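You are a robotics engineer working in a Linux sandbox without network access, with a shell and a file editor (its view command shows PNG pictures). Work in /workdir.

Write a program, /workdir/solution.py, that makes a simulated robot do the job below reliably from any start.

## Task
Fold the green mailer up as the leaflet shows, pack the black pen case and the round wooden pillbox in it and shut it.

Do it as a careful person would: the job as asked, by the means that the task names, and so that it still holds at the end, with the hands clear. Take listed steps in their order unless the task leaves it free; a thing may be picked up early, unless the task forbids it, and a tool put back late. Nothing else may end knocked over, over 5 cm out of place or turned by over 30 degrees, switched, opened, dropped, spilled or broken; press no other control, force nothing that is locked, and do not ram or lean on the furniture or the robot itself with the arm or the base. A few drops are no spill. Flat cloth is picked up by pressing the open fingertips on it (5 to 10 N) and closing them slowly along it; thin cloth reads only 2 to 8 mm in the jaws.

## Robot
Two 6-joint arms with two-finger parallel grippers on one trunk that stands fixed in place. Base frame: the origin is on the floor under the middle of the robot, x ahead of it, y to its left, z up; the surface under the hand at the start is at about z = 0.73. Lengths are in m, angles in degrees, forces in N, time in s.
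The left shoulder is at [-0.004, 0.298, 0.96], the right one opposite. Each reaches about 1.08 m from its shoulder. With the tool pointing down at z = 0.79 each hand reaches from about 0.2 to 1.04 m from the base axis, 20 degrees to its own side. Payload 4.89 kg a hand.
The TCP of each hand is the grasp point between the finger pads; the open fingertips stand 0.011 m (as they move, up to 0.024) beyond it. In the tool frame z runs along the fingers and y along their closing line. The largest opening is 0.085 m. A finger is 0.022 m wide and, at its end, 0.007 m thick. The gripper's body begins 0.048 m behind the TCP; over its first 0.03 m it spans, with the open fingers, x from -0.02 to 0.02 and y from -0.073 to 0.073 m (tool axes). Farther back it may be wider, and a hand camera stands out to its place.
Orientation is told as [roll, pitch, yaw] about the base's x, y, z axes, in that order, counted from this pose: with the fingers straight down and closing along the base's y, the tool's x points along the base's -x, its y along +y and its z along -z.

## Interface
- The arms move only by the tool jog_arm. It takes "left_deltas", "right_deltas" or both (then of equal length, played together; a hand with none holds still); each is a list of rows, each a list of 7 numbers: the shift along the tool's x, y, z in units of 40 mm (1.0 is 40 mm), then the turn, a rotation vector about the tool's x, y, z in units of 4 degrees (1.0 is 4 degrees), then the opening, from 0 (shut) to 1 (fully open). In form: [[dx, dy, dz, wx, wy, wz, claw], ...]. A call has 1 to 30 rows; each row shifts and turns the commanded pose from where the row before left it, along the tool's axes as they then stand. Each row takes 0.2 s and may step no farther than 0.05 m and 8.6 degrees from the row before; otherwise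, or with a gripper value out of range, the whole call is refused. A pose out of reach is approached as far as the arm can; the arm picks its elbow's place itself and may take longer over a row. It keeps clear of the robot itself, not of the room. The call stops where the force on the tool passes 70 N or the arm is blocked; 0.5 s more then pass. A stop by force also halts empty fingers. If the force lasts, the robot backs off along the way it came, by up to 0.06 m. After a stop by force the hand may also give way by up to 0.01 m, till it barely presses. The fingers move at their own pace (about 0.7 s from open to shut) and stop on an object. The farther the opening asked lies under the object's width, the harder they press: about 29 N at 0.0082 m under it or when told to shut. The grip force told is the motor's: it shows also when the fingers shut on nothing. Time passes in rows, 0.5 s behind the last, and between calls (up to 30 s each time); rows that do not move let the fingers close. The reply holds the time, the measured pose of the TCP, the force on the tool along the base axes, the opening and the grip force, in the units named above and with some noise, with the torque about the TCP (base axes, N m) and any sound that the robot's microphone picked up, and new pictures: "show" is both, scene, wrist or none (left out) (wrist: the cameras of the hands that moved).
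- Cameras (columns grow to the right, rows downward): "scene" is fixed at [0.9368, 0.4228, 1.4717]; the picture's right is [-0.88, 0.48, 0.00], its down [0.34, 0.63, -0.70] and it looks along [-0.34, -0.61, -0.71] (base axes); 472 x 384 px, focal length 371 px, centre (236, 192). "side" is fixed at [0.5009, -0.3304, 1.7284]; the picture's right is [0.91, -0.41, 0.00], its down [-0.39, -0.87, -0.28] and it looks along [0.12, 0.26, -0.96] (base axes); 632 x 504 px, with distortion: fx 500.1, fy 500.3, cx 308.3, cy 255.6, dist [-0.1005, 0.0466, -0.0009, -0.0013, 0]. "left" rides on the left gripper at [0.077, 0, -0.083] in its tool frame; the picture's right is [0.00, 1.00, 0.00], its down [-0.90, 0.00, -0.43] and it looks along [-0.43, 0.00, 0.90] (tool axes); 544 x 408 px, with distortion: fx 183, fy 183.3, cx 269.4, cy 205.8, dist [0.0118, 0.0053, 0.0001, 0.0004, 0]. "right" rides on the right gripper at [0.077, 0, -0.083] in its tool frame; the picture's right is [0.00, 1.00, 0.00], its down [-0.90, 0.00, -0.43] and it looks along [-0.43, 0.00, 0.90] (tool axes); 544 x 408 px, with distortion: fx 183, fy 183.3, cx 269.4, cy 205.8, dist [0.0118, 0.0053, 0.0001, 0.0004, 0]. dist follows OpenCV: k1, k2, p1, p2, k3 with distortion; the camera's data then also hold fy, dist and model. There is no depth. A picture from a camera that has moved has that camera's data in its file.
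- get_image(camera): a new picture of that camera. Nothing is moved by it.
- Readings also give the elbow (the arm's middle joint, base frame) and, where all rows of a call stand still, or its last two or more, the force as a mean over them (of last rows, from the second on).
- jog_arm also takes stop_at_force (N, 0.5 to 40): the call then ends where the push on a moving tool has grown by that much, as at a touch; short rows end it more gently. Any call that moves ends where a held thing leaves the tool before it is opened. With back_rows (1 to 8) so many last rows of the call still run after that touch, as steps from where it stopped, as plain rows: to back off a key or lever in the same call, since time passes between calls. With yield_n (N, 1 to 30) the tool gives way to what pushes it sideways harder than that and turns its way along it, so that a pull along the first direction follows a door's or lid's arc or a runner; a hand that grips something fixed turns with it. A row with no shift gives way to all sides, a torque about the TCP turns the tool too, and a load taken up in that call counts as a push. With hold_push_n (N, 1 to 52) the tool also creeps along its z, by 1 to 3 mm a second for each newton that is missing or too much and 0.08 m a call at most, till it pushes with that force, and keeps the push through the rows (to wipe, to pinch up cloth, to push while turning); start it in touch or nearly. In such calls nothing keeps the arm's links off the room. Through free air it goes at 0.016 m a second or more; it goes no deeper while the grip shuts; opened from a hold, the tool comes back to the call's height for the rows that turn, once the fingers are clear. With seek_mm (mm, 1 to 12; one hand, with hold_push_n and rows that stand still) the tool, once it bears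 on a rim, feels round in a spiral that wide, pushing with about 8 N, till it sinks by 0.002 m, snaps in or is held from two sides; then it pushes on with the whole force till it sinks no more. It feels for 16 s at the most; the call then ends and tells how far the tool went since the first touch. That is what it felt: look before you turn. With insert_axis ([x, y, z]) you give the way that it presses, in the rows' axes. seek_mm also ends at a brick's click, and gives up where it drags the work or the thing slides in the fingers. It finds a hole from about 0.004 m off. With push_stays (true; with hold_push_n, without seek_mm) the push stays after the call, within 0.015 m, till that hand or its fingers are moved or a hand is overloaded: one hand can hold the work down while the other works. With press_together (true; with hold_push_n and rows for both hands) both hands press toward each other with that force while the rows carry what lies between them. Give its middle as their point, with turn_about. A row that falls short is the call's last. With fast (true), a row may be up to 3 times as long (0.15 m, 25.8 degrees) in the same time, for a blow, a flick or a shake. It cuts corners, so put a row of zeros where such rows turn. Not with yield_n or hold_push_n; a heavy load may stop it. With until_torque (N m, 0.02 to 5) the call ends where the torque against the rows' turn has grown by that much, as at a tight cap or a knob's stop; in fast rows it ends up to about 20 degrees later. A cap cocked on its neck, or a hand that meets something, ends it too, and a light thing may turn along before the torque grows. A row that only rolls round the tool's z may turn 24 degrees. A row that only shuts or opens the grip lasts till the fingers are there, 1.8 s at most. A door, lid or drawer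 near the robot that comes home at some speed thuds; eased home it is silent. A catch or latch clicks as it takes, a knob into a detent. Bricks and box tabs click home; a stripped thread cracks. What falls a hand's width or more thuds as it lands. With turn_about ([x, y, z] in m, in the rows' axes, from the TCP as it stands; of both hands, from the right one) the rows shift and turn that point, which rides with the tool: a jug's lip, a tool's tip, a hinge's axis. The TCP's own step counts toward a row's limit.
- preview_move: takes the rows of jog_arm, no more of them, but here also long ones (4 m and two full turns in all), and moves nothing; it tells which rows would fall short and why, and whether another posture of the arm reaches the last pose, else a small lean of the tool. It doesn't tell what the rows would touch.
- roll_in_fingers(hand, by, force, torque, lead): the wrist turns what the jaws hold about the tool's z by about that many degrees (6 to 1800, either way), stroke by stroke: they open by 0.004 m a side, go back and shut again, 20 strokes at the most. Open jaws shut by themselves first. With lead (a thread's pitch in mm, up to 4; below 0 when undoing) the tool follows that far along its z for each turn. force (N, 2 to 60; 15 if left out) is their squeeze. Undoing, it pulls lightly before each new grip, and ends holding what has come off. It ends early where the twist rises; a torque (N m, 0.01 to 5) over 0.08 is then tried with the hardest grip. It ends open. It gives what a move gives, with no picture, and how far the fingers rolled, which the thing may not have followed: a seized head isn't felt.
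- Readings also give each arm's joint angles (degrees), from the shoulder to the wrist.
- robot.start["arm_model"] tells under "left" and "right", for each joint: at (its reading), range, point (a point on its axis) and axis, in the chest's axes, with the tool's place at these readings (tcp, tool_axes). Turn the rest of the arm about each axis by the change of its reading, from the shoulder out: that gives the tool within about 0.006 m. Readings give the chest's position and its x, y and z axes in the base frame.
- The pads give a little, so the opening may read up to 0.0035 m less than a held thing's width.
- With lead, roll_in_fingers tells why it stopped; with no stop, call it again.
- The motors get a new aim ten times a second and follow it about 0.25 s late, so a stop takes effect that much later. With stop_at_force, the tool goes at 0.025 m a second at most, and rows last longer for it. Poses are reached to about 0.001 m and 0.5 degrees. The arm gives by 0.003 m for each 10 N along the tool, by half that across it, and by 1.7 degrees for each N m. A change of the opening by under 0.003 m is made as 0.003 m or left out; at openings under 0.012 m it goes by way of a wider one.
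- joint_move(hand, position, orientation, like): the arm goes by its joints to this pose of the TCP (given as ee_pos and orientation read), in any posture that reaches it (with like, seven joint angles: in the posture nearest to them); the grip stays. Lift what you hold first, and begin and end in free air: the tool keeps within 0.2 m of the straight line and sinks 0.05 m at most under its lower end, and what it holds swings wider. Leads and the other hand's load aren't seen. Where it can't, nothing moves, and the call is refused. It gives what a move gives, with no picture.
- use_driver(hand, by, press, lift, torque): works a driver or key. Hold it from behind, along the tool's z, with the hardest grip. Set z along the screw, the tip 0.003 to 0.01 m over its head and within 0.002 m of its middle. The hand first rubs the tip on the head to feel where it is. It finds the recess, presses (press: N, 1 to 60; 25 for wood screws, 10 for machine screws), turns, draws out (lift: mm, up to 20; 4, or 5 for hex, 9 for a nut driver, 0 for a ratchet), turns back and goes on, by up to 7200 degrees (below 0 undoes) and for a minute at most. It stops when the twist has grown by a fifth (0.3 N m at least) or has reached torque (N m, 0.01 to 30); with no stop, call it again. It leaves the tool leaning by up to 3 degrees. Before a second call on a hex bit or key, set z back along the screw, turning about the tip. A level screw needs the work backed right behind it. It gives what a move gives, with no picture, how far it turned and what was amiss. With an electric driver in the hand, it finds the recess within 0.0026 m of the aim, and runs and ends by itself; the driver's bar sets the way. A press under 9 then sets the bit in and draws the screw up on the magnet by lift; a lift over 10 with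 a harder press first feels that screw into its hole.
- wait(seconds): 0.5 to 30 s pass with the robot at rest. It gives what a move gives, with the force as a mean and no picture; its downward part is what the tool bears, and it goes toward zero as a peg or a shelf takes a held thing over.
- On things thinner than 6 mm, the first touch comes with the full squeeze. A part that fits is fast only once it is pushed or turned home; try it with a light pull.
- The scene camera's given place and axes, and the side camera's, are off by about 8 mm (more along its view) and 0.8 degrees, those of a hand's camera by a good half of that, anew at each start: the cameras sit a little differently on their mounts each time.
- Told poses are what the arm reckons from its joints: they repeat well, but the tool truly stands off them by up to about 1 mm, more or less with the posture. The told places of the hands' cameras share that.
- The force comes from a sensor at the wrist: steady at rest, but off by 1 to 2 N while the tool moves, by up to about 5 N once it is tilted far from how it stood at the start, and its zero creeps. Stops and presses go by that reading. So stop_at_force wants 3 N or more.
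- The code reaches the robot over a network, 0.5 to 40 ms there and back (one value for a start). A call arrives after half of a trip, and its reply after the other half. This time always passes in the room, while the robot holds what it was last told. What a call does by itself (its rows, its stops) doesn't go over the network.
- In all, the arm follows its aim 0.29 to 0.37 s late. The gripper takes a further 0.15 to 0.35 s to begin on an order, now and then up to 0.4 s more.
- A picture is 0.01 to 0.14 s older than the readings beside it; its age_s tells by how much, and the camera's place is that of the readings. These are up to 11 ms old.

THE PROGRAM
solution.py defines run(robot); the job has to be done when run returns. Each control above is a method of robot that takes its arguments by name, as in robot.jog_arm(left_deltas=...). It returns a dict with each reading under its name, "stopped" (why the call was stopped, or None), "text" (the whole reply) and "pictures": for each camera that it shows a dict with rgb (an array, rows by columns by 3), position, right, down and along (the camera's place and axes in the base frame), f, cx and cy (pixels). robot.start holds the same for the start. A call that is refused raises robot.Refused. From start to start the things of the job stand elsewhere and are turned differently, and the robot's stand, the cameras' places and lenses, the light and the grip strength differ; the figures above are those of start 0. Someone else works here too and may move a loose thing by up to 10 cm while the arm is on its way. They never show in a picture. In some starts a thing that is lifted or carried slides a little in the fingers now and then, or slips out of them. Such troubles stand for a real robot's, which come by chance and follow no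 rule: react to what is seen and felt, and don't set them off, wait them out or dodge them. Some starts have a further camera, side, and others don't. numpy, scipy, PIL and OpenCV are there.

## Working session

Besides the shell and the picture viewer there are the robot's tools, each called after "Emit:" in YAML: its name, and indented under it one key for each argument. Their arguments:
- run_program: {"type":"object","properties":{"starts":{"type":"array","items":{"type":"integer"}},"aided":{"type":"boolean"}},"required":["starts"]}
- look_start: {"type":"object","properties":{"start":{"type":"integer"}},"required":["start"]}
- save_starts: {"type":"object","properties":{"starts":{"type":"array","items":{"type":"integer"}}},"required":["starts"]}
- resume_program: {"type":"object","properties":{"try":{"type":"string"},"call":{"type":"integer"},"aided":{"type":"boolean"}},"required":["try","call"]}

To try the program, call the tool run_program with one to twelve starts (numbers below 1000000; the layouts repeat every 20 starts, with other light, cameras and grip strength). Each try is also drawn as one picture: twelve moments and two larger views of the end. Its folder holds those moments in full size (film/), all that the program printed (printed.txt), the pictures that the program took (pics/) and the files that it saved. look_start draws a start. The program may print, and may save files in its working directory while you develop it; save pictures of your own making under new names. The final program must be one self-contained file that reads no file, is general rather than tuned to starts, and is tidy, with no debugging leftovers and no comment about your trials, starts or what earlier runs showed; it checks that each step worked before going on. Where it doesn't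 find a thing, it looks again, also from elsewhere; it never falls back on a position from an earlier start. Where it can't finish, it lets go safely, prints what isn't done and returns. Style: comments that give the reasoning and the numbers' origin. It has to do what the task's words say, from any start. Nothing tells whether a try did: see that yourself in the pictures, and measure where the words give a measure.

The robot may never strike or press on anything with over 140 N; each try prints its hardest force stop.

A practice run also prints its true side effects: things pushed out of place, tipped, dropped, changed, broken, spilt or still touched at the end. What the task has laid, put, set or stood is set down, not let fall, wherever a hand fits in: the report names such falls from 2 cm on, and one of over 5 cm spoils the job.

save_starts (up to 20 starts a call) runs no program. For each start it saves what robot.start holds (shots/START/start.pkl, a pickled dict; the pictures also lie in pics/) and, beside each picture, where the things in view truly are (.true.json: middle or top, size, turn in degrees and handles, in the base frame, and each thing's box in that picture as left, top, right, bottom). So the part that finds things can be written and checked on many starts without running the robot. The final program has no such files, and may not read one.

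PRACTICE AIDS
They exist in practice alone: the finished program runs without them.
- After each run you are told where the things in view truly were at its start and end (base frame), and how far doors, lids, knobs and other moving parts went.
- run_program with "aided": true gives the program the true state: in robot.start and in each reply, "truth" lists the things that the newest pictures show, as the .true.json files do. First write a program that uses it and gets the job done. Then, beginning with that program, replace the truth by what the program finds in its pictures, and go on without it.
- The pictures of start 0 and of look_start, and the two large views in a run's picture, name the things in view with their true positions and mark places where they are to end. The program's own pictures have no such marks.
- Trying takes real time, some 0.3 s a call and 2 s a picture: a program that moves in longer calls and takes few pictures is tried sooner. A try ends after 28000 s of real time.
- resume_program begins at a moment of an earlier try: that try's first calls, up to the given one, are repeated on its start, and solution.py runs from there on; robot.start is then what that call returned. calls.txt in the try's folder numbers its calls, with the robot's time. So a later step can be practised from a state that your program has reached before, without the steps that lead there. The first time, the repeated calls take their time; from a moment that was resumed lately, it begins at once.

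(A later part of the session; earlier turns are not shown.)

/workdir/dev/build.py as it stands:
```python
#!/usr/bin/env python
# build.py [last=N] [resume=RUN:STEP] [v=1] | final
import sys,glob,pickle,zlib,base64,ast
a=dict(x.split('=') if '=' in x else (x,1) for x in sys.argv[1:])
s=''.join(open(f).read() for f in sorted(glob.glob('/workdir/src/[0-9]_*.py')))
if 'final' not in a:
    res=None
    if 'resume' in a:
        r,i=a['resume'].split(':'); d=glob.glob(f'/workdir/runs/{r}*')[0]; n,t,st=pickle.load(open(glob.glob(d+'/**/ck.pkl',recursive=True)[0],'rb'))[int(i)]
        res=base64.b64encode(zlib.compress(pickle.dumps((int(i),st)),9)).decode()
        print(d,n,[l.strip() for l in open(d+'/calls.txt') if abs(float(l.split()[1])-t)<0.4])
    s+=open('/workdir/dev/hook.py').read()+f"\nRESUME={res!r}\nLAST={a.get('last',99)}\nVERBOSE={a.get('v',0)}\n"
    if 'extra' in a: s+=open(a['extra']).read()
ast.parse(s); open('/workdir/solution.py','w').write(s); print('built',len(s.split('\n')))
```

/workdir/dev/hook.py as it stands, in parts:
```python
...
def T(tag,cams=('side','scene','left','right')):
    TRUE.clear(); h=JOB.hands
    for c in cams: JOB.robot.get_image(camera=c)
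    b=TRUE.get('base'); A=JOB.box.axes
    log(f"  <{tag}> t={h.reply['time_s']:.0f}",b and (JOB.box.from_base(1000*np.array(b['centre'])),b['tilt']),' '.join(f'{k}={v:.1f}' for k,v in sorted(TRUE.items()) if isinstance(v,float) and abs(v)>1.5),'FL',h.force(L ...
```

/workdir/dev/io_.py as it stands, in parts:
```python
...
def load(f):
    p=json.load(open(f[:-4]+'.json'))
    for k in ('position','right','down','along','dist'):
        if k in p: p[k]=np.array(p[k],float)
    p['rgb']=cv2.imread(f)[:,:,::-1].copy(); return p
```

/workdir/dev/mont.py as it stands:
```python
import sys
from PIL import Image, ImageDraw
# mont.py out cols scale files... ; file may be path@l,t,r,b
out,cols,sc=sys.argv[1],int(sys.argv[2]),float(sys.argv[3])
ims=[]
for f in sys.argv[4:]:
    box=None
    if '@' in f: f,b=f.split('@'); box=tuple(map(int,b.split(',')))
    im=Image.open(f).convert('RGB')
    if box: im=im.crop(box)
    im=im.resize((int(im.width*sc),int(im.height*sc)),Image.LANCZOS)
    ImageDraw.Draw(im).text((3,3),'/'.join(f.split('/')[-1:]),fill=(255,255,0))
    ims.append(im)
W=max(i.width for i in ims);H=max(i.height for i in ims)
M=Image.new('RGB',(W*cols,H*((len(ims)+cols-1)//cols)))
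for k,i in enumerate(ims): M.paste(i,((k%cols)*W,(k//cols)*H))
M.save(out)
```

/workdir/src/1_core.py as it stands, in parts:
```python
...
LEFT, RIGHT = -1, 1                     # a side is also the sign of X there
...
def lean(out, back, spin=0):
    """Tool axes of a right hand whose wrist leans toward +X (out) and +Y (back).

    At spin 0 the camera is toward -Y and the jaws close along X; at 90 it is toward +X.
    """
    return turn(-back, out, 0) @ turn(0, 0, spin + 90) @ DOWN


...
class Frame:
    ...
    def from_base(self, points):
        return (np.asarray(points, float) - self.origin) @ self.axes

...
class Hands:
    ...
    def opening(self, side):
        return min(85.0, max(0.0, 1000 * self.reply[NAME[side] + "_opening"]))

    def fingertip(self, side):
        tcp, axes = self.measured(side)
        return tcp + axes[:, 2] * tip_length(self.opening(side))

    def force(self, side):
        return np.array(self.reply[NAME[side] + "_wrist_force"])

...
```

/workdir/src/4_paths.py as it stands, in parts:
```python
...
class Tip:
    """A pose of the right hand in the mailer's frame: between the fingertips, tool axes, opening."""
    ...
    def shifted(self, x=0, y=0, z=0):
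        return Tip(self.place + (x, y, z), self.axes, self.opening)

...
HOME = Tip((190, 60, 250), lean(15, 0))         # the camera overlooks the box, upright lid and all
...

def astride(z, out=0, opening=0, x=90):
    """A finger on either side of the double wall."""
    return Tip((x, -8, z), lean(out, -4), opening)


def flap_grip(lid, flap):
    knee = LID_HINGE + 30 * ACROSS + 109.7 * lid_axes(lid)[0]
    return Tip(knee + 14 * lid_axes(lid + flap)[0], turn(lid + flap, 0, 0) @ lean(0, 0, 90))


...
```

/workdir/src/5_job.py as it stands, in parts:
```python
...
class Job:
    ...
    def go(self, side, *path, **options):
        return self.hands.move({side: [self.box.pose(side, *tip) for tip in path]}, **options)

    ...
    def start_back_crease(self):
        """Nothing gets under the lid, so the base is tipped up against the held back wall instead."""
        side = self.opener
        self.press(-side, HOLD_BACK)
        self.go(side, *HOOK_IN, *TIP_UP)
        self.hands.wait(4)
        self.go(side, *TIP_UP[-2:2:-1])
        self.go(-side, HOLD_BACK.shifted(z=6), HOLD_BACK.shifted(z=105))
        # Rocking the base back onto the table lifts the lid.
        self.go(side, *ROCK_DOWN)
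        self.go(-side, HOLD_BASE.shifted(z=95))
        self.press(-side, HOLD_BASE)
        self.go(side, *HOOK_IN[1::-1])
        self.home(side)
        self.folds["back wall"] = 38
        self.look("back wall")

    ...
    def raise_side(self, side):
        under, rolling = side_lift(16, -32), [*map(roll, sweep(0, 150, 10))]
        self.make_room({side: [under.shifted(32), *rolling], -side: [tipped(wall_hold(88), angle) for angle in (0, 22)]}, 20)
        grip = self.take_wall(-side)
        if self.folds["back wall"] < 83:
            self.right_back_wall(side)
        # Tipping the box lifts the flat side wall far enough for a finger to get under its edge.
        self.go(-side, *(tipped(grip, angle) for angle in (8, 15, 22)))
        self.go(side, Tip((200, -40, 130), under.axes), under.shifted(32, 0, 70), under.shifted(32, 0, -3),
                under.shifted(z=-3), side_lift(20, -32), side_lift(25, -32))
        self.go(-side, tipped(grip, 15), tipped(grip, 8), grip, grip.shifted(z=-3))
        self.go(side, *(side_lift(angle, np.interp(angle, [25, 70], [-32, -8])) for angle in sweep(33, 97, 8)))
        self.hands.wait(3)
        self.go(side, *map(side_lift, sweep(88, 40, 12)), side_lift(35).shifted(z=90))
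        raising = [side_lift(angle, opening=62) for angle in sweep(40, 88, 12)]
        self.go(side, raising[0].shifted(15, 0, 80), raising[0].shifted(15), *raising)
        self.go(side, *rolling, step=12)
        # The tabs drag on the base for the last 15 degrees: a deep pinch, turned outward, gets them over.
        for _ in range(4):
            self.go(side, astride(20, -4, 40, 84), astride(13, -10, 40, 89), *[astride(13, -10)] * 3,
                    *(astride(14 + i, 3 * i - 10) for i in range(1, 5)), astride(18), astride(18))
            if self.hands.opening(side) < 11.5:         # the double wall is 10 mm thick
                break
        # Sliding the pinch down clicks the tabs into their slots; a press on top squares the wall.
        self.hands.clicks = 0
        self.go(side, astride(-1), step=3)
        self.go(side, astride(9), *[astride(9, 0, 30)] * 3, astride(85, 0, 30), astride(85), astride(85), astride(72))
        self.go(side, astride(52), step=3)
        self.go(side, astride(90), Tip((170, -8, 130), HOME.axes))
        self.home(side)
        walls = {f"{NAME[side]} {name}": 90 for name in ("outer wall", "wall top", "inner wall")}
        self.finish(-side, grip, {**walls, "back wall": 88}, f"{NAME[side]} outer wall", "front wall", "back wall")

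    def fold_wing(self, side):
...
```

```bash
cd /workdir; cat > dev/xb.py <<'EOF'
def exp(job):
    side=LEFT; go=lambda *p,**k: job.go(side,*p,**k); h=job.hands
    C=('left',)
    def A(z,out=0,w=0,x=90,back=-32,y=15): return Tip((x,y,z),lean(out,back),w)
    go(A(27,-4,40,84),A(21,-10,40,89))
    go(*[A(21,-10)]*3)
    go(*(A(21+i/2,3*i-10) for i in range(1,5)),A(23),A(23)); T('rot',C)
    go(*[A(23,w=12)]*3); T('12',C)
    for z in (9,4,0,-4,-8,-12):
        go(A(z,w=12),A(z,w=12),A(z,w=12),step=3); T(f'z{z} tip={job.box.from_base(h.fingertip(side))}',C)
        if h.force(side)[2]>55: break
    go(A(25,w=12),*[A(25,w=30)]*3,A(90,w=30)); T('free')
_s=Job.steps
def steps3(job):
    _s(job); return [('exp',lambda: exp(job))]
Job.steps=steps3
EOF
python dev/build.py resume=035:6 extra=dev/xb.py
```

```text
/workdir/runs/035_start21 112 ['110 235.9 s wait', '111 235.9 s get_image', '112 235.9 s get_image']
built 1389
```

Emit:
resume_program:
  try: "037_start21"
  call: 130
  aided: true

```text
start 21: the program ran to its end; ended at 290 s after 24 calls; force stops 0; side effects: order box front is still touched; picture: runs/041_start21/film.png
truly, at the start (base frame, m): green mailer middle [0.697, -0.062, 0.731], turned 176.0 degrees; black pen case middle [0.505, -0.467, 0.739], turned -96.0 degrees; green mailer inside top [0.697, -0.066, 0.733], turned 176.0 degrees; round wooden pillbox middle [0.667, -0.46, 0.74], turned -74.0 degrees; green mailer right outer wall middle [0.572, -0.053, 0.731], turned to -0.0 degrees (shut 90.0, open 0.0); green mailer right wall top middle [0.536, -0.051, 0.731], turned to 0.0 degrees (shut 90.0, open 0.0); green mailer right front ear middle [0.589, 0.033, 0.731], turned to -0.0 degrees (shut 90.0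, open 0.0); green mailer right inner wall middle [0.501, -0.048, 0.731], turned to 0.0 degrees (shut 90.0, open 0.0); green mailer right back ear middle [0.576, -0.141, 0.731], turned to 0.0 degrees (shut 90.0, open 0.0); green mailer front wall middle [0.704, 0.026, 0.731], turned to 0.0 degrees (shut 90.0, open 0.0); green mailer back wall middle [0.691, -0.151, 0.731], turned to -0.0 degrees (shut 90.0, open 0.0); green mailer right lid wing middle [0.579, -0.231, 0.731], turned to 0.0 degrees (shut 90.0, open 0.0); green mailer lid middle [0.685, -0.238, 0.731], turned to -0.0 degrees (shut 90.0, open 0.0); green mailer left front ear middle [0.819, 0.017, 0.731], turned to -0.0 degrees (shut 90.0, open 0.0); green mailer left outer wall middle [0.823, -0.071, 0.731], turned to -0.0 degrees (shut 90.0, open 0.0); green mailer left back ear middle [0.806, -0.158, 0.731], turned to 0.0 degrees (shut 90.0, open 0.0)
truly, at the end (base frame, m): green mailer middle [0.545, -0.067, 0.732], turned -89.0 degrees; black pen case middle [0.505, -0.467, 0.739], turned -96.0 degrees; green mailer inside top [0.549, -0.067, 0.733], turned -89.0 degrees; round wooden pillbox middle [0.667, -0.46, 0.74], turned -74.0 degrees; green mailer left inner wall middle [0.543, 0.036, 0.8], turned to 71.6 degrees (shut 90.0, open 0.0); green mailer right front ear middle [0.513, -0.156, 0.764], turned to 92.5 degrees (shut 90.0, open 0.0); green mailer left wall top middle [0.542, 0.067, 0.786], turned to 37.4 degrees (shut 90.0, open 0.0); green mailer front wall middle [0.487, -0.068, 0.764], turned to 86.6 degrees (shut 90.0, open 0.0); green mailer left lid wing middle [0.616, 0.04, 0.851], turned to 0.2 degrees (shut 90.0, open 0.0); green mailer left back ear middle [0.579, 0.025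, 0.766], turned to 87.3 degrees (shut 90.0, open 0.0); green mailer left front ear middle [0.51, 0.022, 0.764], turned to 89.5 degrees (shut 90.0, open 0.0); green mailer left outer wall middle [0.543, 0.047, 0.757], turned to 51.7 degrees (shut 90.0, open 0.0); green mailer right back ear middle [0.583, -0.158, 0.766], turned to 85.8 degrees (shut 90.0, open 0.0); green mailer right outer wall middle [0.547, -0.193, 0.732], turned to 0.3 degrees (shut 90.0, open 0.0); green mailer lid middle [0.618, -0.066, 0.85], turned to 0.5 degrees (shut 90.0, open 0.0); green mailer back wall middle [0.606, -0.066, 0.764], turned to 82.1 degrees (shut 90.0, open 0.0)
truly, parts that move: green mailer right outer wall turns from 90 (shut) to 0 (open) degrees: -0 at the start, -0 to 0.3 on the way, 0.3 at the end; green mailer right wall top turns from 90 (shut) to 0 (open) degrees: 0 at the start, 0 to 1.1 on the way, 1.1 at the end; green mailer right front ear turns from 90 (shut) to 0 (open) degrees: -0 at the start, -0 to 92.5 on the way, 92.5 at the end; green mailer right inner wall turns from 90 (shut) to 0 (open) degrees: 0 at the start, 0 to 0 on the way, 0 at the end; green mailer right back ear turns from 90 (shut) to 0 (open) degrees: 0 at the start, 0 to 85.8 on the way, 85.8 at the end; green mailer front wall turns from 90 (shut) to 0 (open) degrees: 0 at the start, 0 to 86.6 on the way, 86.6 at the end; green mailer back wall turns from 90 (shut) to 0 (open) degrees: -0 at the start, -0 to 82.4 on the way, 82.1 at the end; green mailer right lid wing turns from 90 (shut) to 0 (open) degrees: 0 at the start, 0 to 0 on the way, 0 at the end
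```

```bash
cd /workdir; grep -v '^      #' runs/041*/log.txt | cut -c1-250
```

```text
  <rot> t=275 (array([-0.4,  1.7,  2. ]), 0) B=78.9 F=86.4 beL=90.0 beR=85.8 feL=89.9 feR=92.5 inL=122.6 outL=90.4 topL=56.8 FL [ 3.8 -3.  -2.5] FR [-0.3 -1.8 12.1] o=9.2,3.2
  <12> t=278 (array([-0.4,  1.7,  1. ]), 0) B=80.0 F=86.4 beL=90.0 beR=85.8 feL=90.0 feR=92.5 inL=123.4 outL=90.5 topL=55.5 FL [ 1.  -3.9  1.5] FR [-4.1  0.7  9.8] o=9.6,3.2
   >> 278.6 stopped in row 2 (left hand): the held thing left the tool; the commanded pose is now the measured one
  <z9 tip=[-89.1  14.7  14.9]> t=280 (array([-0.4,  1.7,  1. ]), 0) B=80.7 F=86.4 beL=89.9 beR=85.8 feL=90.0 feR=92.5 inL=120.6 outL=90.3 topL=55.8 FL [ 3.7 -4.5 13.6] FR [-2.8 -0.3  1.2] o=12.4,3.2
  <z4 tip=[-89.3  14.5  14.1]> t=282 (array([-0.4,  1.7,  2. ]), 0) B=81.2 F=86.3 beL=89.6 beR=85.8 feL=89.6 feR=92.5 inL=114.9 outL=90.0 topL=62.0 FL [ 2.1 -6.  23.7] FR [-3.2  0.3  0.3] o=12.0,3.2
  <z0 tip=[-89.1  14.4  13.3]> t=283 (array([-0.4,  1.7,  2. ]), 0) B=81.7 F=86.2 beL=89.5 beR=85.8 feL=89.6 feR=92.5 inL=110.5 outL=89.9 topL=66.6 FL [ 1.4 -6.1 30.6] FR [-5.   0.5 -0.1] o=12.4,3.2
  <z-4 tip=[-89.1  14.3  12.8]> t=285 (array([-0.4,  1.7,  2. ]), 0) B=82.2 F=86.1 beL=89.5 beR=85.8 feL=89.6 feR=92.5 inL=107.5 outL=89.9 topL=69.6 FL [ 0.4 -6.8 38.4] FR [-5.2  1.1 -0.2] o=12.4,3.2
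  <z-8 tip=[-88.9  14.3  12.5]> t=286 (array([-0.4,  1.7,  1. ]), 0) B=82.4 F=86.1 beL=89.5 beR=85.8 feL=89.6 feR=92.5 inL=107.1 outL=89.8 topL=70.0 FL [-2.1 -6.2 48.1] FR [-4.3  1.  -2. ] o=12.4,3.2
  <z-12 tip=[-88.9  14.1  12.1]> t=288 (array([-0.4,  1.7,  2. ]), 0) B=82.4 F=86.0 beL=89.5 beR=85.8 feL=89.5 feR=92.5 inL=106.1 outL=89.7 topL=70.9 FL [-2.2 -6.2 55.7] FR [-4.7  1.2 -0.7] o=12.4,3.2
  <free> t=290 (array([0.6, 0.6, 2. ]), 0) B=82.1 F=86.6 beL=87.3 beR=85.8 feL=89.5 feR=92.5 inL=71.6 outL=51.7 topL=37.4 FL [ 1.6 -1.8 -0.8] FR [-1.  -0.3 -0.2] o=30.4,2.8
```

```bash
cd /workdir; cat > dev/xb.py <<'EOF'
def exp(job):
    side=LEFT; go=lambda *p,**k: job.go(side,*p,**k); h=job.hands
    C=('left',)
    def A(z,out=0,w=0,x=90,back=-32,y=15): return Tip((x,y,z),lean(out,back),w)
    go(A(27,-4,40,84),A(19,-10,40,89))
    go(*[A(19,-10)]*3)
    go(*(A(19,3*i-10) for i in range(1,5)),A(19),A(19)); T('rot',C)
    go(*[A(19,w=14)]*2,A(6,w=14),A(6,w=14),step=4); T('6',C)
    go(A(6),A(6),A(6)); T('shut',C)
    for z in (0,-6,-11):
        go(A(z),A(z),step=3); T(f'z{z} tip={job.box.from_base(h.fingertip(side))}',C)
        go(*[A(z,w=14)]*3); T(f'eased tip={job.box.from_base(h.fingertip(side))}',C)
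        go(*[A(z)]*3); T(f'shut tip={job.box.from_base(h.fingertip(side))}',C)
    go(A(13),*[A(13,w=30)]*3,A(90,w=30)); T('free')
_s=Job.steps
def steps3(job):
    _s(job); return [('exp',lambda: exp(job))]
Job.steps=steps3
EOF
python dev/build.py resume=035:6 extra=dev/xb.py
```

```text
/workdir/runs/035_start21 112 ['110 235.9 s wait', '111 235.9 s get_image', '112 235.9 s get_image']
built 1391
```

Emit:
resume_program:
  try: "037_start21"
  call: 130
  aided: true

```text
start 21: the program ran to its end; ended at 297 s after 31 calls; force stops 0; side effects: order box front is still touched; picture: runs/042_start21/film.png
truly, at the start (base frame, m): green mailer middle [0.697, -0.062, 0.731], turned 176.0 degrees; black pen case middle [0.505, -0.467, 0.739], turned -96.0 degrees; green mailer inside top [0.697, -0.066, 0.733], turned 176.0 degrees; round wooden pillbox middle [0.667, -0.46, 0.74], turned -74.0 degrees; green mailer right outer wall middle [0.572, -0.053, 0.731], turned to -0.0 degrees (shut 90.0, open 0.0); green mailer right wall top middle [0.536, -0.051, 0.731], turned to 0.0 degrees (shut 90.0, open 0.0); green mailer right front ear middle [0.589, 0.033, 0.731], turned to -0.0 degrees (shut 90.0, open 0.0); green mailer right inner wall middle [0.501, -0.048, 0.731], turned to 0.0 degrees (shut 90.0, open 0.0); green mailer right back ear middle [0.576, -0.141, 0.731], turned to 0.0 degrees (shut 90.0, open 0.0); green mailer front wall middle [0.704, 0.026, 0.731], turned to 0.0 degrees (shut 90.0, open 0.0); green mailer back wall middle [0.691, -0.151, 0.731], turned to -0.0 degrees (shut 90.0, open 0.0); green mailer right lid wing middle [0.579, -0.231, 0.731], turned to 0.0 degrees (shut 90.0, open 0.0); green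 mailer lid middle [0.685, -0.238, 0.731], turned to -0.0 degrees (shut 90.0, open 0.0); green mailer left front ear middle [0.819, 0.017, 0.731], turned to -0.0 degrees (shut 90.0, open 0.0); green mailer left outer wall middle [0.823, -0.071, 0.731], turned to -0.0 degrees (shut 90.0, open 0.0); green mailer left back ear middle [0.806, -0.158, 0.731], turned to 0.0 degrees (shut 90.0, open 0.0)
truly, at the end (base frame, m): green mailer middle [0.545, -0.067, 0.732], turned -89.0 degrees; black pen case middle [0.505, -0.467, 0.739], turned -96.0 degrees; green mailer inside top [0.549, -0.066, 0.734], turned -89.0 degrees; round wooden pillbox middle [0.667, -0.46, 0.74], turned -74.0 degrees; green mailer left wall top middle [0.543, 0.024, 0.797], turned to 93.7 degrees (shut 90.0, open 0.0); green mailer right front ear middle [0.514, -0.156, 0.764], turned to 92.5 degrees (shut 90.0, open 0.0); green mailer left lid wing middle [0.602, 0.041, 0.853], turned to 0.2 degrees (shut 90.0, open 0.0); green mailer front wall middle [0.487, -0.068, 0.764], turned to 87.4 degrees (shut 90.0, open 0.0); green mailer left outer wall middle [0.543, 0.027, 0.765], turned to 89.6 degrees (shut 90.0, open 0.0); green mailer left inner wall middle [0.543, 0.02, 0.765], turned to 85.7 degrees (shut 90.0, open 0.0); green mailer left back ear middle [0.576, 0.024, 0.764], turned to 89.5 degrees (shut 90.0, open 0.0); green mailer left front ear middle [0.51, 0.023, 0.764], turned to 89.5 degrees (shut 90.0, open 0.0); green mailer right back ear middle [0.58, -0.158, 0.764], turned to 85.8 degrees (shut 90.0, open 0.0); green mailer lid middle [0.605, -0.065, 0.852], turned to 0.4 degrees (shut 90.0, open 0.0); green mailer right outer wall middle [0.548, -0.192, 0.732], turned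 to 0.2 degrees (shut 90.0, open 0.0); green mailer back wall middle [0.603, -0.065, 0.765], turned to 88.0 degrees (shut 90.0, open 0.0)
truly, parts that move: green mailer right outer wall turns from 90 (shut) to 0 (open) degrees: -0 at the start, -0 to 0.3 on the way, 0.2 at the end; green mailer right wall top turns from 90 (shut) to 0 (open) degrees: 0 at the start, 0 to 1.1 on the way, 1.1 at the end; green mailer right front ear turns from 90 (shut) to 0 (open) degrees: -0 at the start, -0 to 92.5 on the way, 92.5 at the end; green mailer right inner wall turns from 90 (shut) to 0 (open) degrees: 0 at the start, 0 to 0 on the way, 0 at the end; green mailer right back ear turns from 90 (shut) to 0 (open) degrees: 0 at the start, 0 to 85.8 on the way, 85.8 at the end; green mailer front wall turns from 90 (shut) to 0 (open) degrees: 0 at the start, 0 to 87.4 on the way, 87.4 at the end; green mailer back wall turns from 90 (shut) to 0 (open) degrees: -0 at the start, -0 to 88 on the way, 88 at the end; green mailer right lid wing turns from 90 (shut) to 0 (open) degrees: 0 at the start, 0 to 0 on the way, 0 at the end
```

```bash
cd /workdir; grep -v '^      #' runs/042*/log.txt | cut -c1-250
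```

```text
  <rot> t=274 (array([0.6, 1.6, 1. ]), 0) B=78.7 F=86.3 beL=90.1 beR=85.8 feL=89.9 feR=92.5 inL=122.6 outL=90.4 topL=56.8 FL [ 5.1 -3.   7.9] FR [0.  0.2 9.5] o=9.2,3.2
  <6> t=277 (array([-0.4,  1.7,  1. ]), 0) B=80.2 F=86.3 beL=89.9 beR=85.8 feL=89.9 feR=92.5 inL=121.6 outL=90.3 topL=52.7 FL [ 4.4 -5.  23.2] FR [-1.5  0.9  8.8] o=14.4,3.2
  <shut> t=279 (array([-0.4,  1.7,  2. ]), 0) B=80.7 F=86.4 beL=90.0 beR=85.8 feL=89.9 feR=92.5 inL=121.9 outL=90.4 topL=57.5 FL [ 0.4 -6.3 27.6] FR [-0.3  0.7  8.9] o=9.2,3.2
  <z0 tip=[-89.9  14.6  14.3]> t=280 (array([-0.4,  0.7,  2. ]), 0) B=81.0 F=86.4 beL=90.0 beR=85.8 feL=89.9 feR=92.5 inL=120.5 outL=90.4 topL=59.1 FL [ 0.2 -4.3 38.2] FR [-1.1  0.2  8.3] o=9.2,2.8
  <eased tip=[-89.3  14.4  12.8]> t=282 (array([-0.4,  1.7,  1. ]), 0) B=81.6 F=86.4 beL=89.6 beR=85.8 feL=90.0 feR=92.5 inL=110.8 outL=90.1 topL=65.9 FL [ 2.4 -2.1 31.6] FR [-0.7  0.4  8.2] o=14.0,3.2
  <shut tip=[-90.   14.4  12.4]> t=284 (array([0.6, 1.6, 2. ]), 0) B=82.1 F=86.3 beL=89.6 beR=85.8 feL=89.6 feR=92.5 inL=111.7 outL=90.0 topL=68.3 FL [-0.7 -5.1 27.7] FR [-1.6 -0.2  8.5] o=9.2,3.2
  <z-6 tip=[-90.   14.4  12.1]> t=285 (array([0.6, 1.6, 2. ]), 0) B=82.3 F=86.4 beL=89.5 beR=85.8 feL=89.5 feR=92.5 inL=109.4 outL=90.0 topL=70.7 FL [ 0.5 -4.6 44.5] FR [-1.5 -0.6  8. ] o=9.6,2.8
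   >> 287.6 heard: click, click
  <eased tip=[-88.3  15.   10.9]> t=288 (array([-0.4,  1.7,  1. ]), 0) B=83.2 F=86.5 beL=89.8 beR=85.8 feL=89.8 feR=92.5 inL=96.3 outL=90.3 topL=84.1 FL [ 2.3  0.  40.9] FR [-1.7  0.6  8. ] o=14.0,2.8
  <shut tip=[-89.9  14.8  10.4]> t=289 (array([0.6, 1.6, 2. ]), 0) B=86.6 F=86.8 beL=89.5 beR=85.8 feL=89.5 feR=92.5 inL=92.6 outL=89.6 topL=87.9 FL [-0.5  4.1 41.9] FR [-4.1  3.5  3.2] o=9.6,2.8
  <z-11 tip=[-89.7  14.9   9.8]> t=290 (array([0.6, 1.6, 1. ]), 0) B=87.1 F=86.8 beL=89.5 beR=85.8 feL=89.5 feR=92.5 inL=90.6 outL=89.6 topL=89.9 FL [-0.4  4.5 46.8] FR [-1.1  0.1  9.1] o=9.6,2.8
  <eased tip=[-89.   16.    9.5]> t=293 (array([0.6, 1.6, 2. ]), 0) B=87.9 F=86.7 beL=89.7 beR=85.8 feL=89.7 feR=92.5 inL=85.9 outL=90.1 topL=94.5 FL [ 0.8  1.8 50.6] FR [-2.   0.6  7.7] o=14.0,2.8
  <shut tip=[-89.9  15.8   9.7]> t=295 (array([0.6, 1.6, 2. ]), 0) B=87.9 F=86.7 beL=89.5 beR=85.8 feL=89.5 feR=92.5 inL=85.5 outL=89.6 topL=94.9 FL [ 0.1 12.7 46.4] FR [-2.1  1.9  6.2] o=9.6,2.8
  <free> t=297 (array([0.6, 0.6, 2. ]), 1) B=88.0 F=87.4 beL=89.5 beR=85.8 feL=89.5 feR=92.5 inL=85.7 outL=89.6 topL=93.7 FL [ 1.8 -1.6 -1. ] FR [0.  0.9 6.1] o=30.0,2.8
```

```bash
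cd /workdir
python - <<'EOF'
import re
p='/workdir/src/4_paths.py'; s=open(p).read()
old=s[s.index('def astride('):s.index('def flap_grip(')]
new='''def astride(z, opening=0, out=0, x=90):
    """A finger on either side of the double wall. Leaning so, the palm meets its top at z = 15."""
    return Tip((x, 15, z), lean(out, -32), opening)


# The tabs drag on the base for the last 15 degrees: a deep pinch, turned outward, gets them over.
DEEP_PINCH = [astride(27, 40, -4, 84), astride(19, 40, -10, 89), *(astride(19, 0, out) for out in (-10, -10, -10, -7, -4, -1, 2, 0, 0))]


'''
s=s.replace(old,new); open(p,'w').write(s)
p='/workdir/src/5_job.py'; s=open(p).read()
old=s[s.index("        # The tabs drag on the base"):s.index("        self.home(side)\n        walls =")]
new='''        for _ in range(4):
            self.go(side, *DEEP_PINCH)
            if self.hands.opening(side) < 11.5:         # the double wall is 10 mm thick
                break
        # The pinch brings the tabs over their slots but binds the wall; eased, it lets the palm
        # drive them in. The two take turns while the push grows by 2.4 N a mm, to 55 N at most.
        self.hands.clicks = 0
        self.go(side, *[astride(19, 14)] * 2, astride(6, 14), step=4)
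        for z in (6, 0, -6, -9, -11, -13, -13):
            home = self.hands.clicks >= 2
            self.go(side, *[astride(z)] * 4, *[astride(z, 14)] * 3, step=4)
            if home:
                break
        self.go(side, astride(15, 14), *[astride(15, 30)] * 2, astride(90, 30), Tip((170, -8, 130), HOME.axes))
'''
s=s.replace(old,new)
s=s.replace("{side: [under.shifted(32), *rolling], -side","{side: [under.shifted(32), *rolling, *DEEP_PINCH], -side")
open(p,'w').write(s)
import glob,json
for d in sorted(glob.glob('/workdir/shots/*'),key=lambda d:int(d.split('/')[-1]))[:40]:
    zs=set()
    for f in glob.glob(d+'/**/*.true.json',recursive=True):
        T=json.load(open(f)); T=T['things'] if isinstance(T,dict) else T
        zs|={t['centre'][2] for t in T if t['name']=='green mailer'}
    print(d.split('/')[-1],zs,end='; ')
EOF
python dev/build.py resume=035:6 v=1
```

```text
0 {0.731}; 1 {0.731}; 2 {0.731}; 3 {0.731}; 4 {0.731}; 5 {0.731}; 6 {0.731}; 7 {0.731}; 8 {0.731}; 9 {0.731}; 10 {0.731}; 11 {0.731}; 12 {0.731}; 13 {0.731}; 14 {0.731}; 15 {0.731}; 16 {0.731}; 17 {0.731}; 18 {0.731}; 19 {0.731}; /workdir/runs/035_start21 112 ['110 235.9 s wait', '111 235.9 s get_image', '112 235.9 s get_image']
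built 1379
```

Emit:
resume_program:
  try: "035_start21"
  call: 112
  aided: true

```text
start 21: the program ran to its end; ended at 461 s after 108 calls; force stops 0; side effects: none; picture: runs/043_start21/film.png
truly, at the start (base frame, m): green mailer middle [0.697, -0.062, 0.731], turned 176.0 degrees; black pen case middle [0.505, -0.467, 0.739], turned -96.0 degrees; green mailer inside top [0.697, -0.066, 0.733], turned 176.0 degrees; round wooden pillbox middle [0.667, -0.46, 0.74], turned -74.0 degrees; green mailer right outer wall middle [0.572, -0.053, 0.731], turned to -0.0 degrees (shut 90.0, open 0.0); green mailer right wall top middle [0.536, -0.051, 0.731], turned to 0.0 degrees (shut 90.0, open 0.0); green mailer right front ear middle [0.589, 0.033, 0.731], turned to -0.0 degrees (shut 90.0, open 0.0); green mailer right inner wall middle [0.501, -0.048, 0.731], turned to 0.0 degrees (shut 90.0, open 0.0); green mailer right back ear middle [0.576, -0.141, 0.731], turned to 0.0 degrees (shut 90.0, open 0.0); green mailer front wall middle [0.704, 0.026, 0.731], turned to 0.0 degrees (shut 90.0, open 0.0); green mailer back wall middle [0.691, -0.151, 0.731], turned to -0.0 degrees (shut 90.0, open 0.0); green mailer right lid wing middle [0.579, -0.231, 0.731], turned to 0.0 degrees (shut 90.0, open 0.0); green mailer lid middle [0.685, -0.238, 0.731], turned to -0.0 degrees (shut 90.0, open 0.0); green mailer left front ear middle [0.819, 0.017, 0.731], turned to -0.0 degrees (shut 90.0, open 0.0); green mailer left outer wall middle [0.823, -0.071, 0.731], turned to -0.0 degrees (shut 90.0, open 0.0); green mailer left back ear middle [0.806, -0.158, 0.731], turned to 0.0 degrees (shut 90.0, open 0.0)
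truly, at the end (base frame, m): green mailer middle [0.552, -0.067, 0.731], turned -87.0 degrees; black pen case middle [0.505, -0.467, 0.739], turned -96.0 degrees; green mailer inside top [0.556, -0.066, 0.733], turned -87.0 degrees; round wooden pillbox middle [0.667, -0.46, 0.74], turned -74.0 degrees; green mailer right front ear middle [0.525, -0.158, 0.763], turned to 89.5 degrees (shut 90.0, open 0.0); green mailer right wall top middle [0.557, -0.157, 0.797], turned to 86.5 degrees (shut 90.0, open 0.0); green mailer front wall middle [0.495, -0.07, 0.764], turned to 89.1 degrees (shut 90.0, open 0.0); green mailer right outer wall middle [0.557, -0.16, 0.764], turned to 89.6 degrees (shut 90.0, open 0.0); green mailer right lid wing middle [0.608, -0.147, 0.856], turned to 86.9 degrees (shut 90.0, open 0.0); green mailer right inner wall middle [0.557, -0.153, 0.765], turned to 92.8 degrees (shut 90.0, open 0.0); green mailer right back ear middle [0.588, -0.155, 0.763], turned to 89.5 degrees (shut 90.0, open 0.0); green mailer tuck flap middle [0.626, -0.063, 0.923], turned to 56.9 degrees (shut 90.0, open 0.0); green mailer lid middle [0.626, -0.063, 0.848], turned to -19.1 degrees (shut 90.0, open 0.0); green mailer left front ear middle [0.516, 0.022, 0.763], turned to 89.5 degrees (shut 90.0, open 0.0); green mailer back wall middle [0.609, -0.064, 0.764], turned to 90.1 degrees (shut 90.0, open 0.0); green mailer left wall top middle [0.547, 0.024, 0.797], turned to 88.8 degrees (shut 90.0, open 0.0)
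truly, parts that move: green mailer right outer wall turns from 90 (shut) to 0 (open) degrees: -0 at the start, -0 to 90.4 on the way, 89.6 at the end; green mailer right wall top turns from 90 (shut) to 0 (open) degrees: 0 at the start, 0 to 99.1 on the way, 86.5 at the end; green mailer right front ear turns from 90 (shut) to 0 (open) degrees: -0 at the start, -0 to 92.6 on the way, 89.5 at the end; green mailer right inner wall turns from 90 (shut) to 0 (open) degrees: 0 at the start, 0 to 113 on the way, 92.8 at the end; green mailer right back ear turns from 90 (shut) to 0 (open) degrees: 0 at the start, 0 to 90.1 on the way, 89.5 at the end; green mailer front wall turns from 90 (shut) to 0 (open) degrees: 0 at the start, 0 to 89.1 on the way, 89.1 at the end; green mailer back wall turns from 90 (shut) to 0 (open) degrees: -0 at the start, -0 to 90.1 on the way, 90.1 at the end; green mailer right lid wing turns from 90 (shut) to 0 (open) degrees: 0 at the start, 0 to 157.9 on the way, 86.9 at the end
EXC Failed('an arm was stopped (out of reach)')
```

```bash
cd /workdir; grep -v '^      #' runs/043*/log.txt | cut -c1-250
```

```text
6 roll in the left wall
   >> 271.2 stopped in row 17 (left hand): the held thing left the tool; the commanded pose is now the measured one
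   >> 286.2 heard: click, click
  [look] t=299 [546.2 -66.7 271.6] q=0.88 err=[ 0.3 -1.2] -0.6 tilt=0 outL~88 F~87 B~89 | beL=90 beR=86 feL=90 feR=92 inL=90 outL=90 topL=89
  why (array([142.4, 142.4]), array([100., 100.], dtype=float32), array([39.3, 39.3])) routegap None roles 1 1
7 roll in the right wall
   >> 327.2 stopped in row 17 (right hand): the held thing left the tool; the commanded pose is now the measured one
   >> 334.1 heard: click, click
  [look] t=348 [547.4 -66.5 271.8] q=0.85 err=[ 0.4 -2.5] 0.2 tilt=0 outR~88 F~88 B~90 | beL=90 beR=90 inL=90 inR=93 outL=90 outR=90 topL=89 topR=87
  why (array([88., 88.]), array([100., 100.], dtype=float32), array([41., 41.])) routegap None roles 1 1
8 fold the right wing
  [look] t=375 [549.7 -65.7 272.1] q=0.85 err=[ 0.2 -1.7] -0.1 tilt=0 wingR~87 lid~-2 | beL=90 beR=90 inL=90 inR=93 outL=90 outR=90 topL=89 topR=87 wingR=88
  why (array([141.6, 141.6]), array([100., 100.], dtype=float32), array([41.9, 41.9])) routegap None roles 1 1
9 fold the left wing
  [look] t=402 [552.8 -66.4 273. ] q=0.83 err=[ 0.5 -1.8] 0.0 tilt=0 wingL~88 lid~-1 | beL=90 beR=90 inL=90 inR=93 outL=90 outR=90 topL=89 topR=87 wingL=89 wingR=87
  why (array([170.5, 170.5]), array([100., 100.], dtype=float32), array([43.6, 43.6])) routegap None roles 1 1
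10 fold the flap
  [look] t=433 [554.3 -66.2 273.2] q=0.84 err=[ 0.7 -2.4] -0.2 tilt=0 lid~-19 flap~58 | beL=90 beR=90 flap=57 inL=90 inR=93 lid=-19 outL=90 outR=90 topL=89 topR=86 wingL=89 wingR=87
  why (array([215.5, 215.5]), array([100., 100.], dtype=float32), array([45.4, 45.4])) routegap None roles 1 1
11 pack the pen case
Traceback (most recent call last):
  File "solution.py", line 1367, in run
    try: _run(Spy(robot))
         ~~~~^^^^^^^^^^^^
  File "solution.py", line 1296, in run
    step()
    ~~~~^^
  File "solution.py", line 1356, in f
    log(i,what); job.why=job.gap=None; step()
                                       ~~~~^^
  File "solution.py", line 1288, in <lambda>
    ("pack the pen case", lambda: self.pack("pen case")),
                                  ~~~~~~~~~^^^^^^^^^^^^
  File "solution.py", line 1226, in pack
    side, axes, stowed = self.over_thing(name)
                         ~~~~~~~~~~~~~~~^^^^^^
  File "solution.py", line 1216, in over_thing
    self.hands.move({side: [self.reachable(side, hover)]})
    ~~~~~~~~~~~~~~~^^^^^^^^^^^^^^^^^^^^^^^^^^^^^^^^^^^^^^^
  File "solution.py", line 202, in move
    raise Failed(f"an arm was stopped ({why})")
<run_path>.Failed: an arm was stopped (out of reach)
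```

```bash
cd /workdir; tail -22 runs/043*/log.txt | grep '#' | cut -c1-200; tail -3 runs/043*/calls.txt; python - <<'EOF'
import pickle,glob,numpy as np
ck=pickle.load(open(glob.glob('/workdir/runs/043*/ck.pkl')[0],'rb'))
print({k:v[:2] for k,v in ck.items()}); st=ck[11][2]; print(st['things'],st['box'],st['table'][:3])
s=pickle.load(open('/workdir/shots/1/start.pkl','rb')); import pprint; pprint.pprint(s['arm_model']['right'],width=200,compact=True); print(s['chest position'])
EOF
```

```text
218 453.5 s get_image
219 457.5 s jog_arm
220 460.9 s jog_arm
{7: (28, 299.4), 8: (50, 347.8), 9: (63, 374.9), 10: (76, 401.9), 11: (90, 433.3)}
{'pen case': ('F', 508.0, -464.0, 730.0, 84.0), 'pillbox': ('F', 668.0, -456.0, 730.0, 0.0)} ('F', 554.3280162575386, -66.21546887481762, 730.0, 273.1913981522734) (('F', 446.34626710674576, 3.3980777250005842, 730.0, -89.56381006158348), array([-860.22197516,  692.36605451]), np.float64(477.26961556164207))
{'at': [-16.65, 5.48, 0.0, 96.68, 102.23, 89.99, -16.65],
 'axis': [[0.0, 0.0, 1.0], [0.2866, 0.9581, 0.0], [0.0, 0.0, 0.0], [0.2866, 0.9581, 0.0], [-0.2866, -0.9581, 0.0], [-0.9581, 0.2866, -0.0012], [0.0012, -0.0002, -1.0]],
 'point': [[0.06, -0.42, 0.0], [0.0996, -0.2878, 0.0], [0.0996, -0.2878, 0.0], [0.1009, -0.4249, 0.4231], [0.468, -0.5347, 0.3405], [0.5044, -0.4131, 0.3405], [0.6003, -0.4417, 0.2406]],
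 'range': [[-170.0, 170.0], [-95.0, 112.0], [0.0, 0.0], [2.0, 164.0], [-66.0, 273.0], [-170.0, 170.0], [-175.0, 175.0]],
 'slides': [False, False, False, False, False, False, False],
 'tcp': [0.6005, -0.4418, 0.0985],
 'tool_axes': [[-1.0, 0.0001, -0.0012], [0.0001, 1.0, -0.0002], [0.0012, -0.0002, -1.0]]}
[0.0, 0.0001, 0.9598]
```

View /workdir/runs/043_start21/film.png

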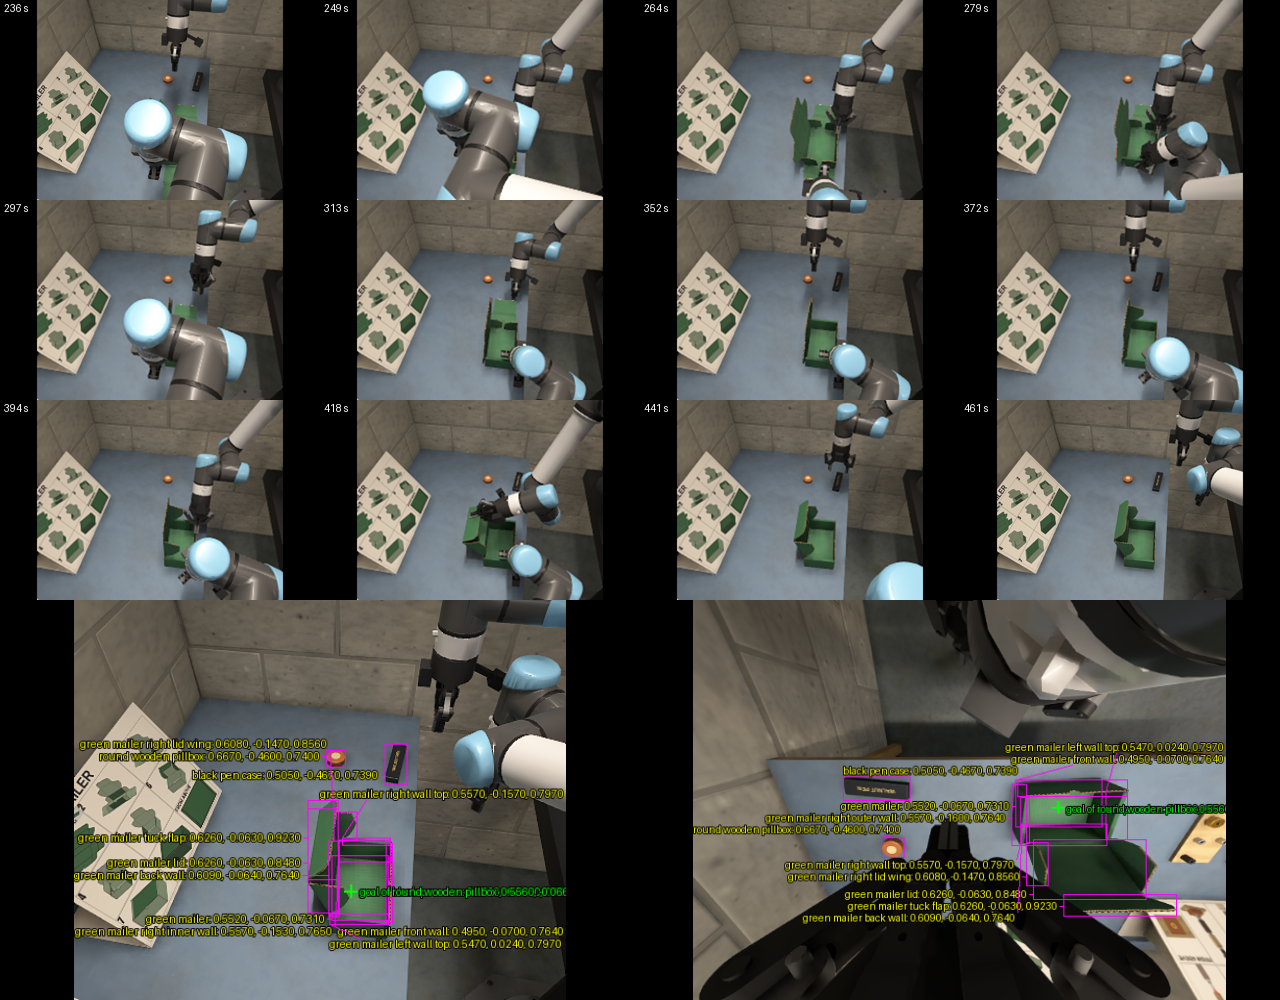

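```bash
cd /workdir; sed -n 200,222p runs/043*/calls.txt | tr '\n' ';'; ls runs/043*/pics | grep png | tail -8 | tr '\n' ' '; P=runs/043_start21/pics; python dev/mont.py m0.png 3 0.9 $(ls $P/*.png | tail -6)
```

```text
200 433.3 s wait;201 433.3 s get_image;202 433.3 s get_image;203 435.5 s jog_arm;204 438.3 s jog_arm;205 439.3 s wait;206 439.3 s get_image;207 440.9 s jog_arm;208 443.3 s jog_arm;209 444.3 s wait;210 444.3 s get_image;211 445.9 s jog_arm;212 448.5 s jog_arm;213 449.5 s wait;214 449.5 s get_image;215 451.2 s jog_arm;216 452.5 s jog_arm;217 453.5 s wait;218 453.5 s get_image;219 457.5 s jog_arm;220 460.9 s jog_arm;224_left.png 225_right.png 239_left.png 240_right.png 244_right.png 249_right.png 253_right.png 257_right.png 
```

View /workdir/m0.png

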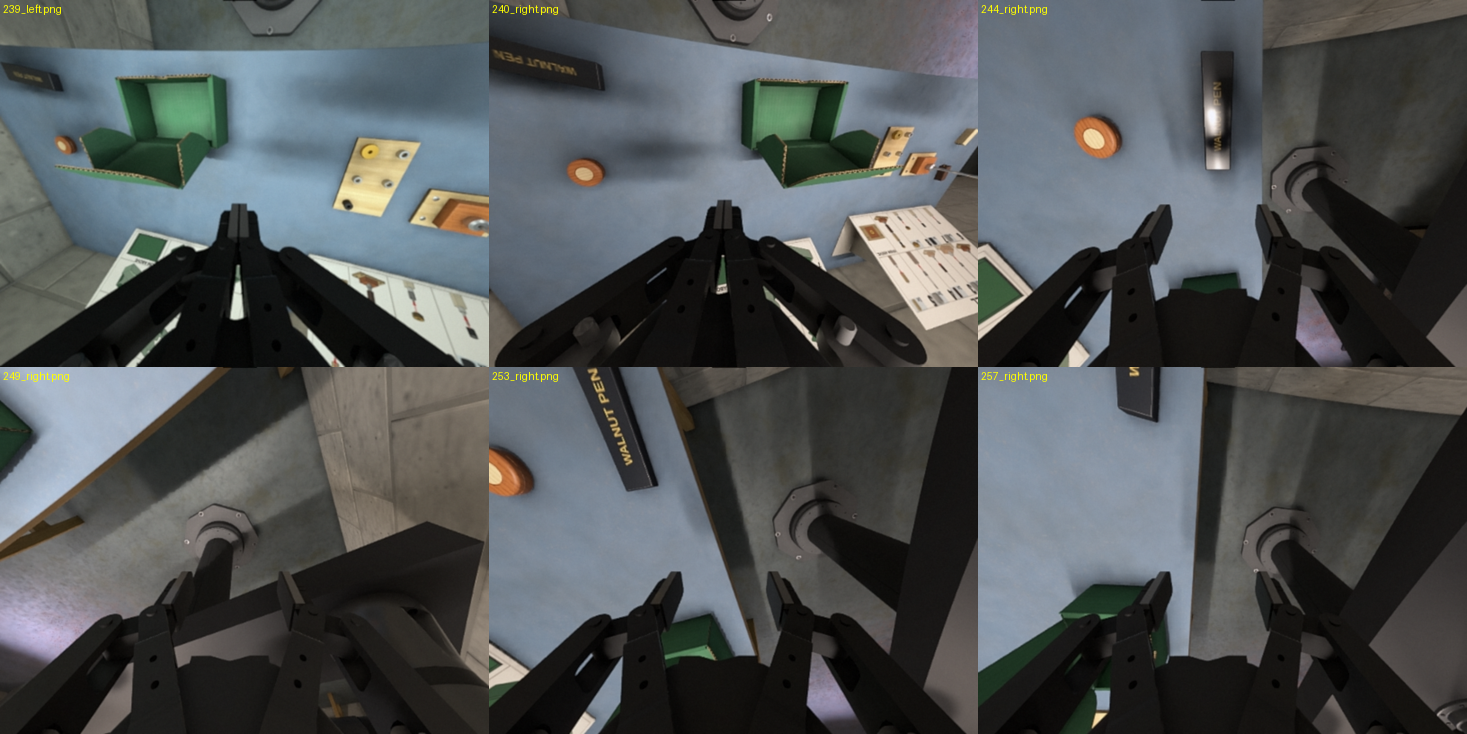

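```bash
cd /workdir; cat dev/t2.py | cut -c1-220; cat runs/043*/pics/244_right.json | head -c 600; ls runs/032*/pics runs/033*/pics | grep png | tr '\n' ' '
```

```text
import pickle,sys,time,glob,json
for f in sorted(glob.glob('/workdir/src/[123]_*.py')): exec(open(f).read())
ims=[]
for run in ('034_start21','034_start38'):
    V,tr=pickle.load(open(f'../runs/{run}/survey.pkl','rb')); M={'left':Camera(),'right':Camera()}
    views=[View(st[c],M[c],0) for st in V[1:] for c in st]
    b=find_blank(views,730); learn_table_colour(views,b)
    b,f,q=fit_mailer(views,b,{},cameras=list(M.values()),spans=(14,8,4,3))
    c=(np.array(tr['black pen case']['centre'])+tr['round wooden pillbox']['centre'])[:2]*500
    P=level(np.dstack(np.meshgrid(*[sweep(-170,170,2)]*2))+c,749); row=[]
    for v in views:
        if v.camera is M['right']:
            row.append(cv2.remap(v.picture['rgb'],np.float32(v.pixels(P)),None,1)[...,::-1])
            col=v.sample(P); o=col-v.camera.table
            row.append(np.uint8(np.dstack([v.is_table(col),(o[...,2]<-0.4)&(o[...,1]>-0.45),o[...,1]<-0.55])*255))
    ims.append(np.hstack(row))
    for n in THINGS: t=time.time(); F=find_thing(views,n,GRID,730,Table(views,b).top); print(n,F and F.place,find_thing.score,time.time()-t); G=find_thing([v for v in views if v.camera is M['right']][:1],n,square(F.origi
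cv2.imwrite('/tmp/a.png',np.vstack(ims))
{"position": [0.5066, -0.4798, 0.9611], "right": [-0.9944, 0.1055, -0.0025], "down": [0.0943, 0.8988, 0.428], "along": [0.0474, 0.4254, -0.9038], "f": 183.0, "cx": 269.4, "cy": 205.8, "fy": 183.3, "dist": [0.0118, 0.0053, 0.0001, 0.0004, 0], "model": "radial", "age_s": 0.099}306_side.png 307_scene.png 311_side.png 312_scene.png 313_right.png 315_side.png 316_scene.png 317_right.png 319_side.png 320_scene.png 321_right.png 323_side.png 324_scene.png 325_right.png 327_side.png 328_scene.png 329_right.png 331_side.png 332_scene.png 333_left.png 334_right.png 306_side.png 307_scene.png 311_side.png 312_scene.png 313_right.png 315_side.png 316_scene.png 317_left.png 318_right.png 320_side.png 321_scene.png 322_left.png 323_right.png 325_side.png 326_scene.png 327_left.png 328_right.png 331_side.png 332_scene.png 333_left.png 334_right.png 337_side.png 338_scene.png 339_left.png 340_right.png 
```

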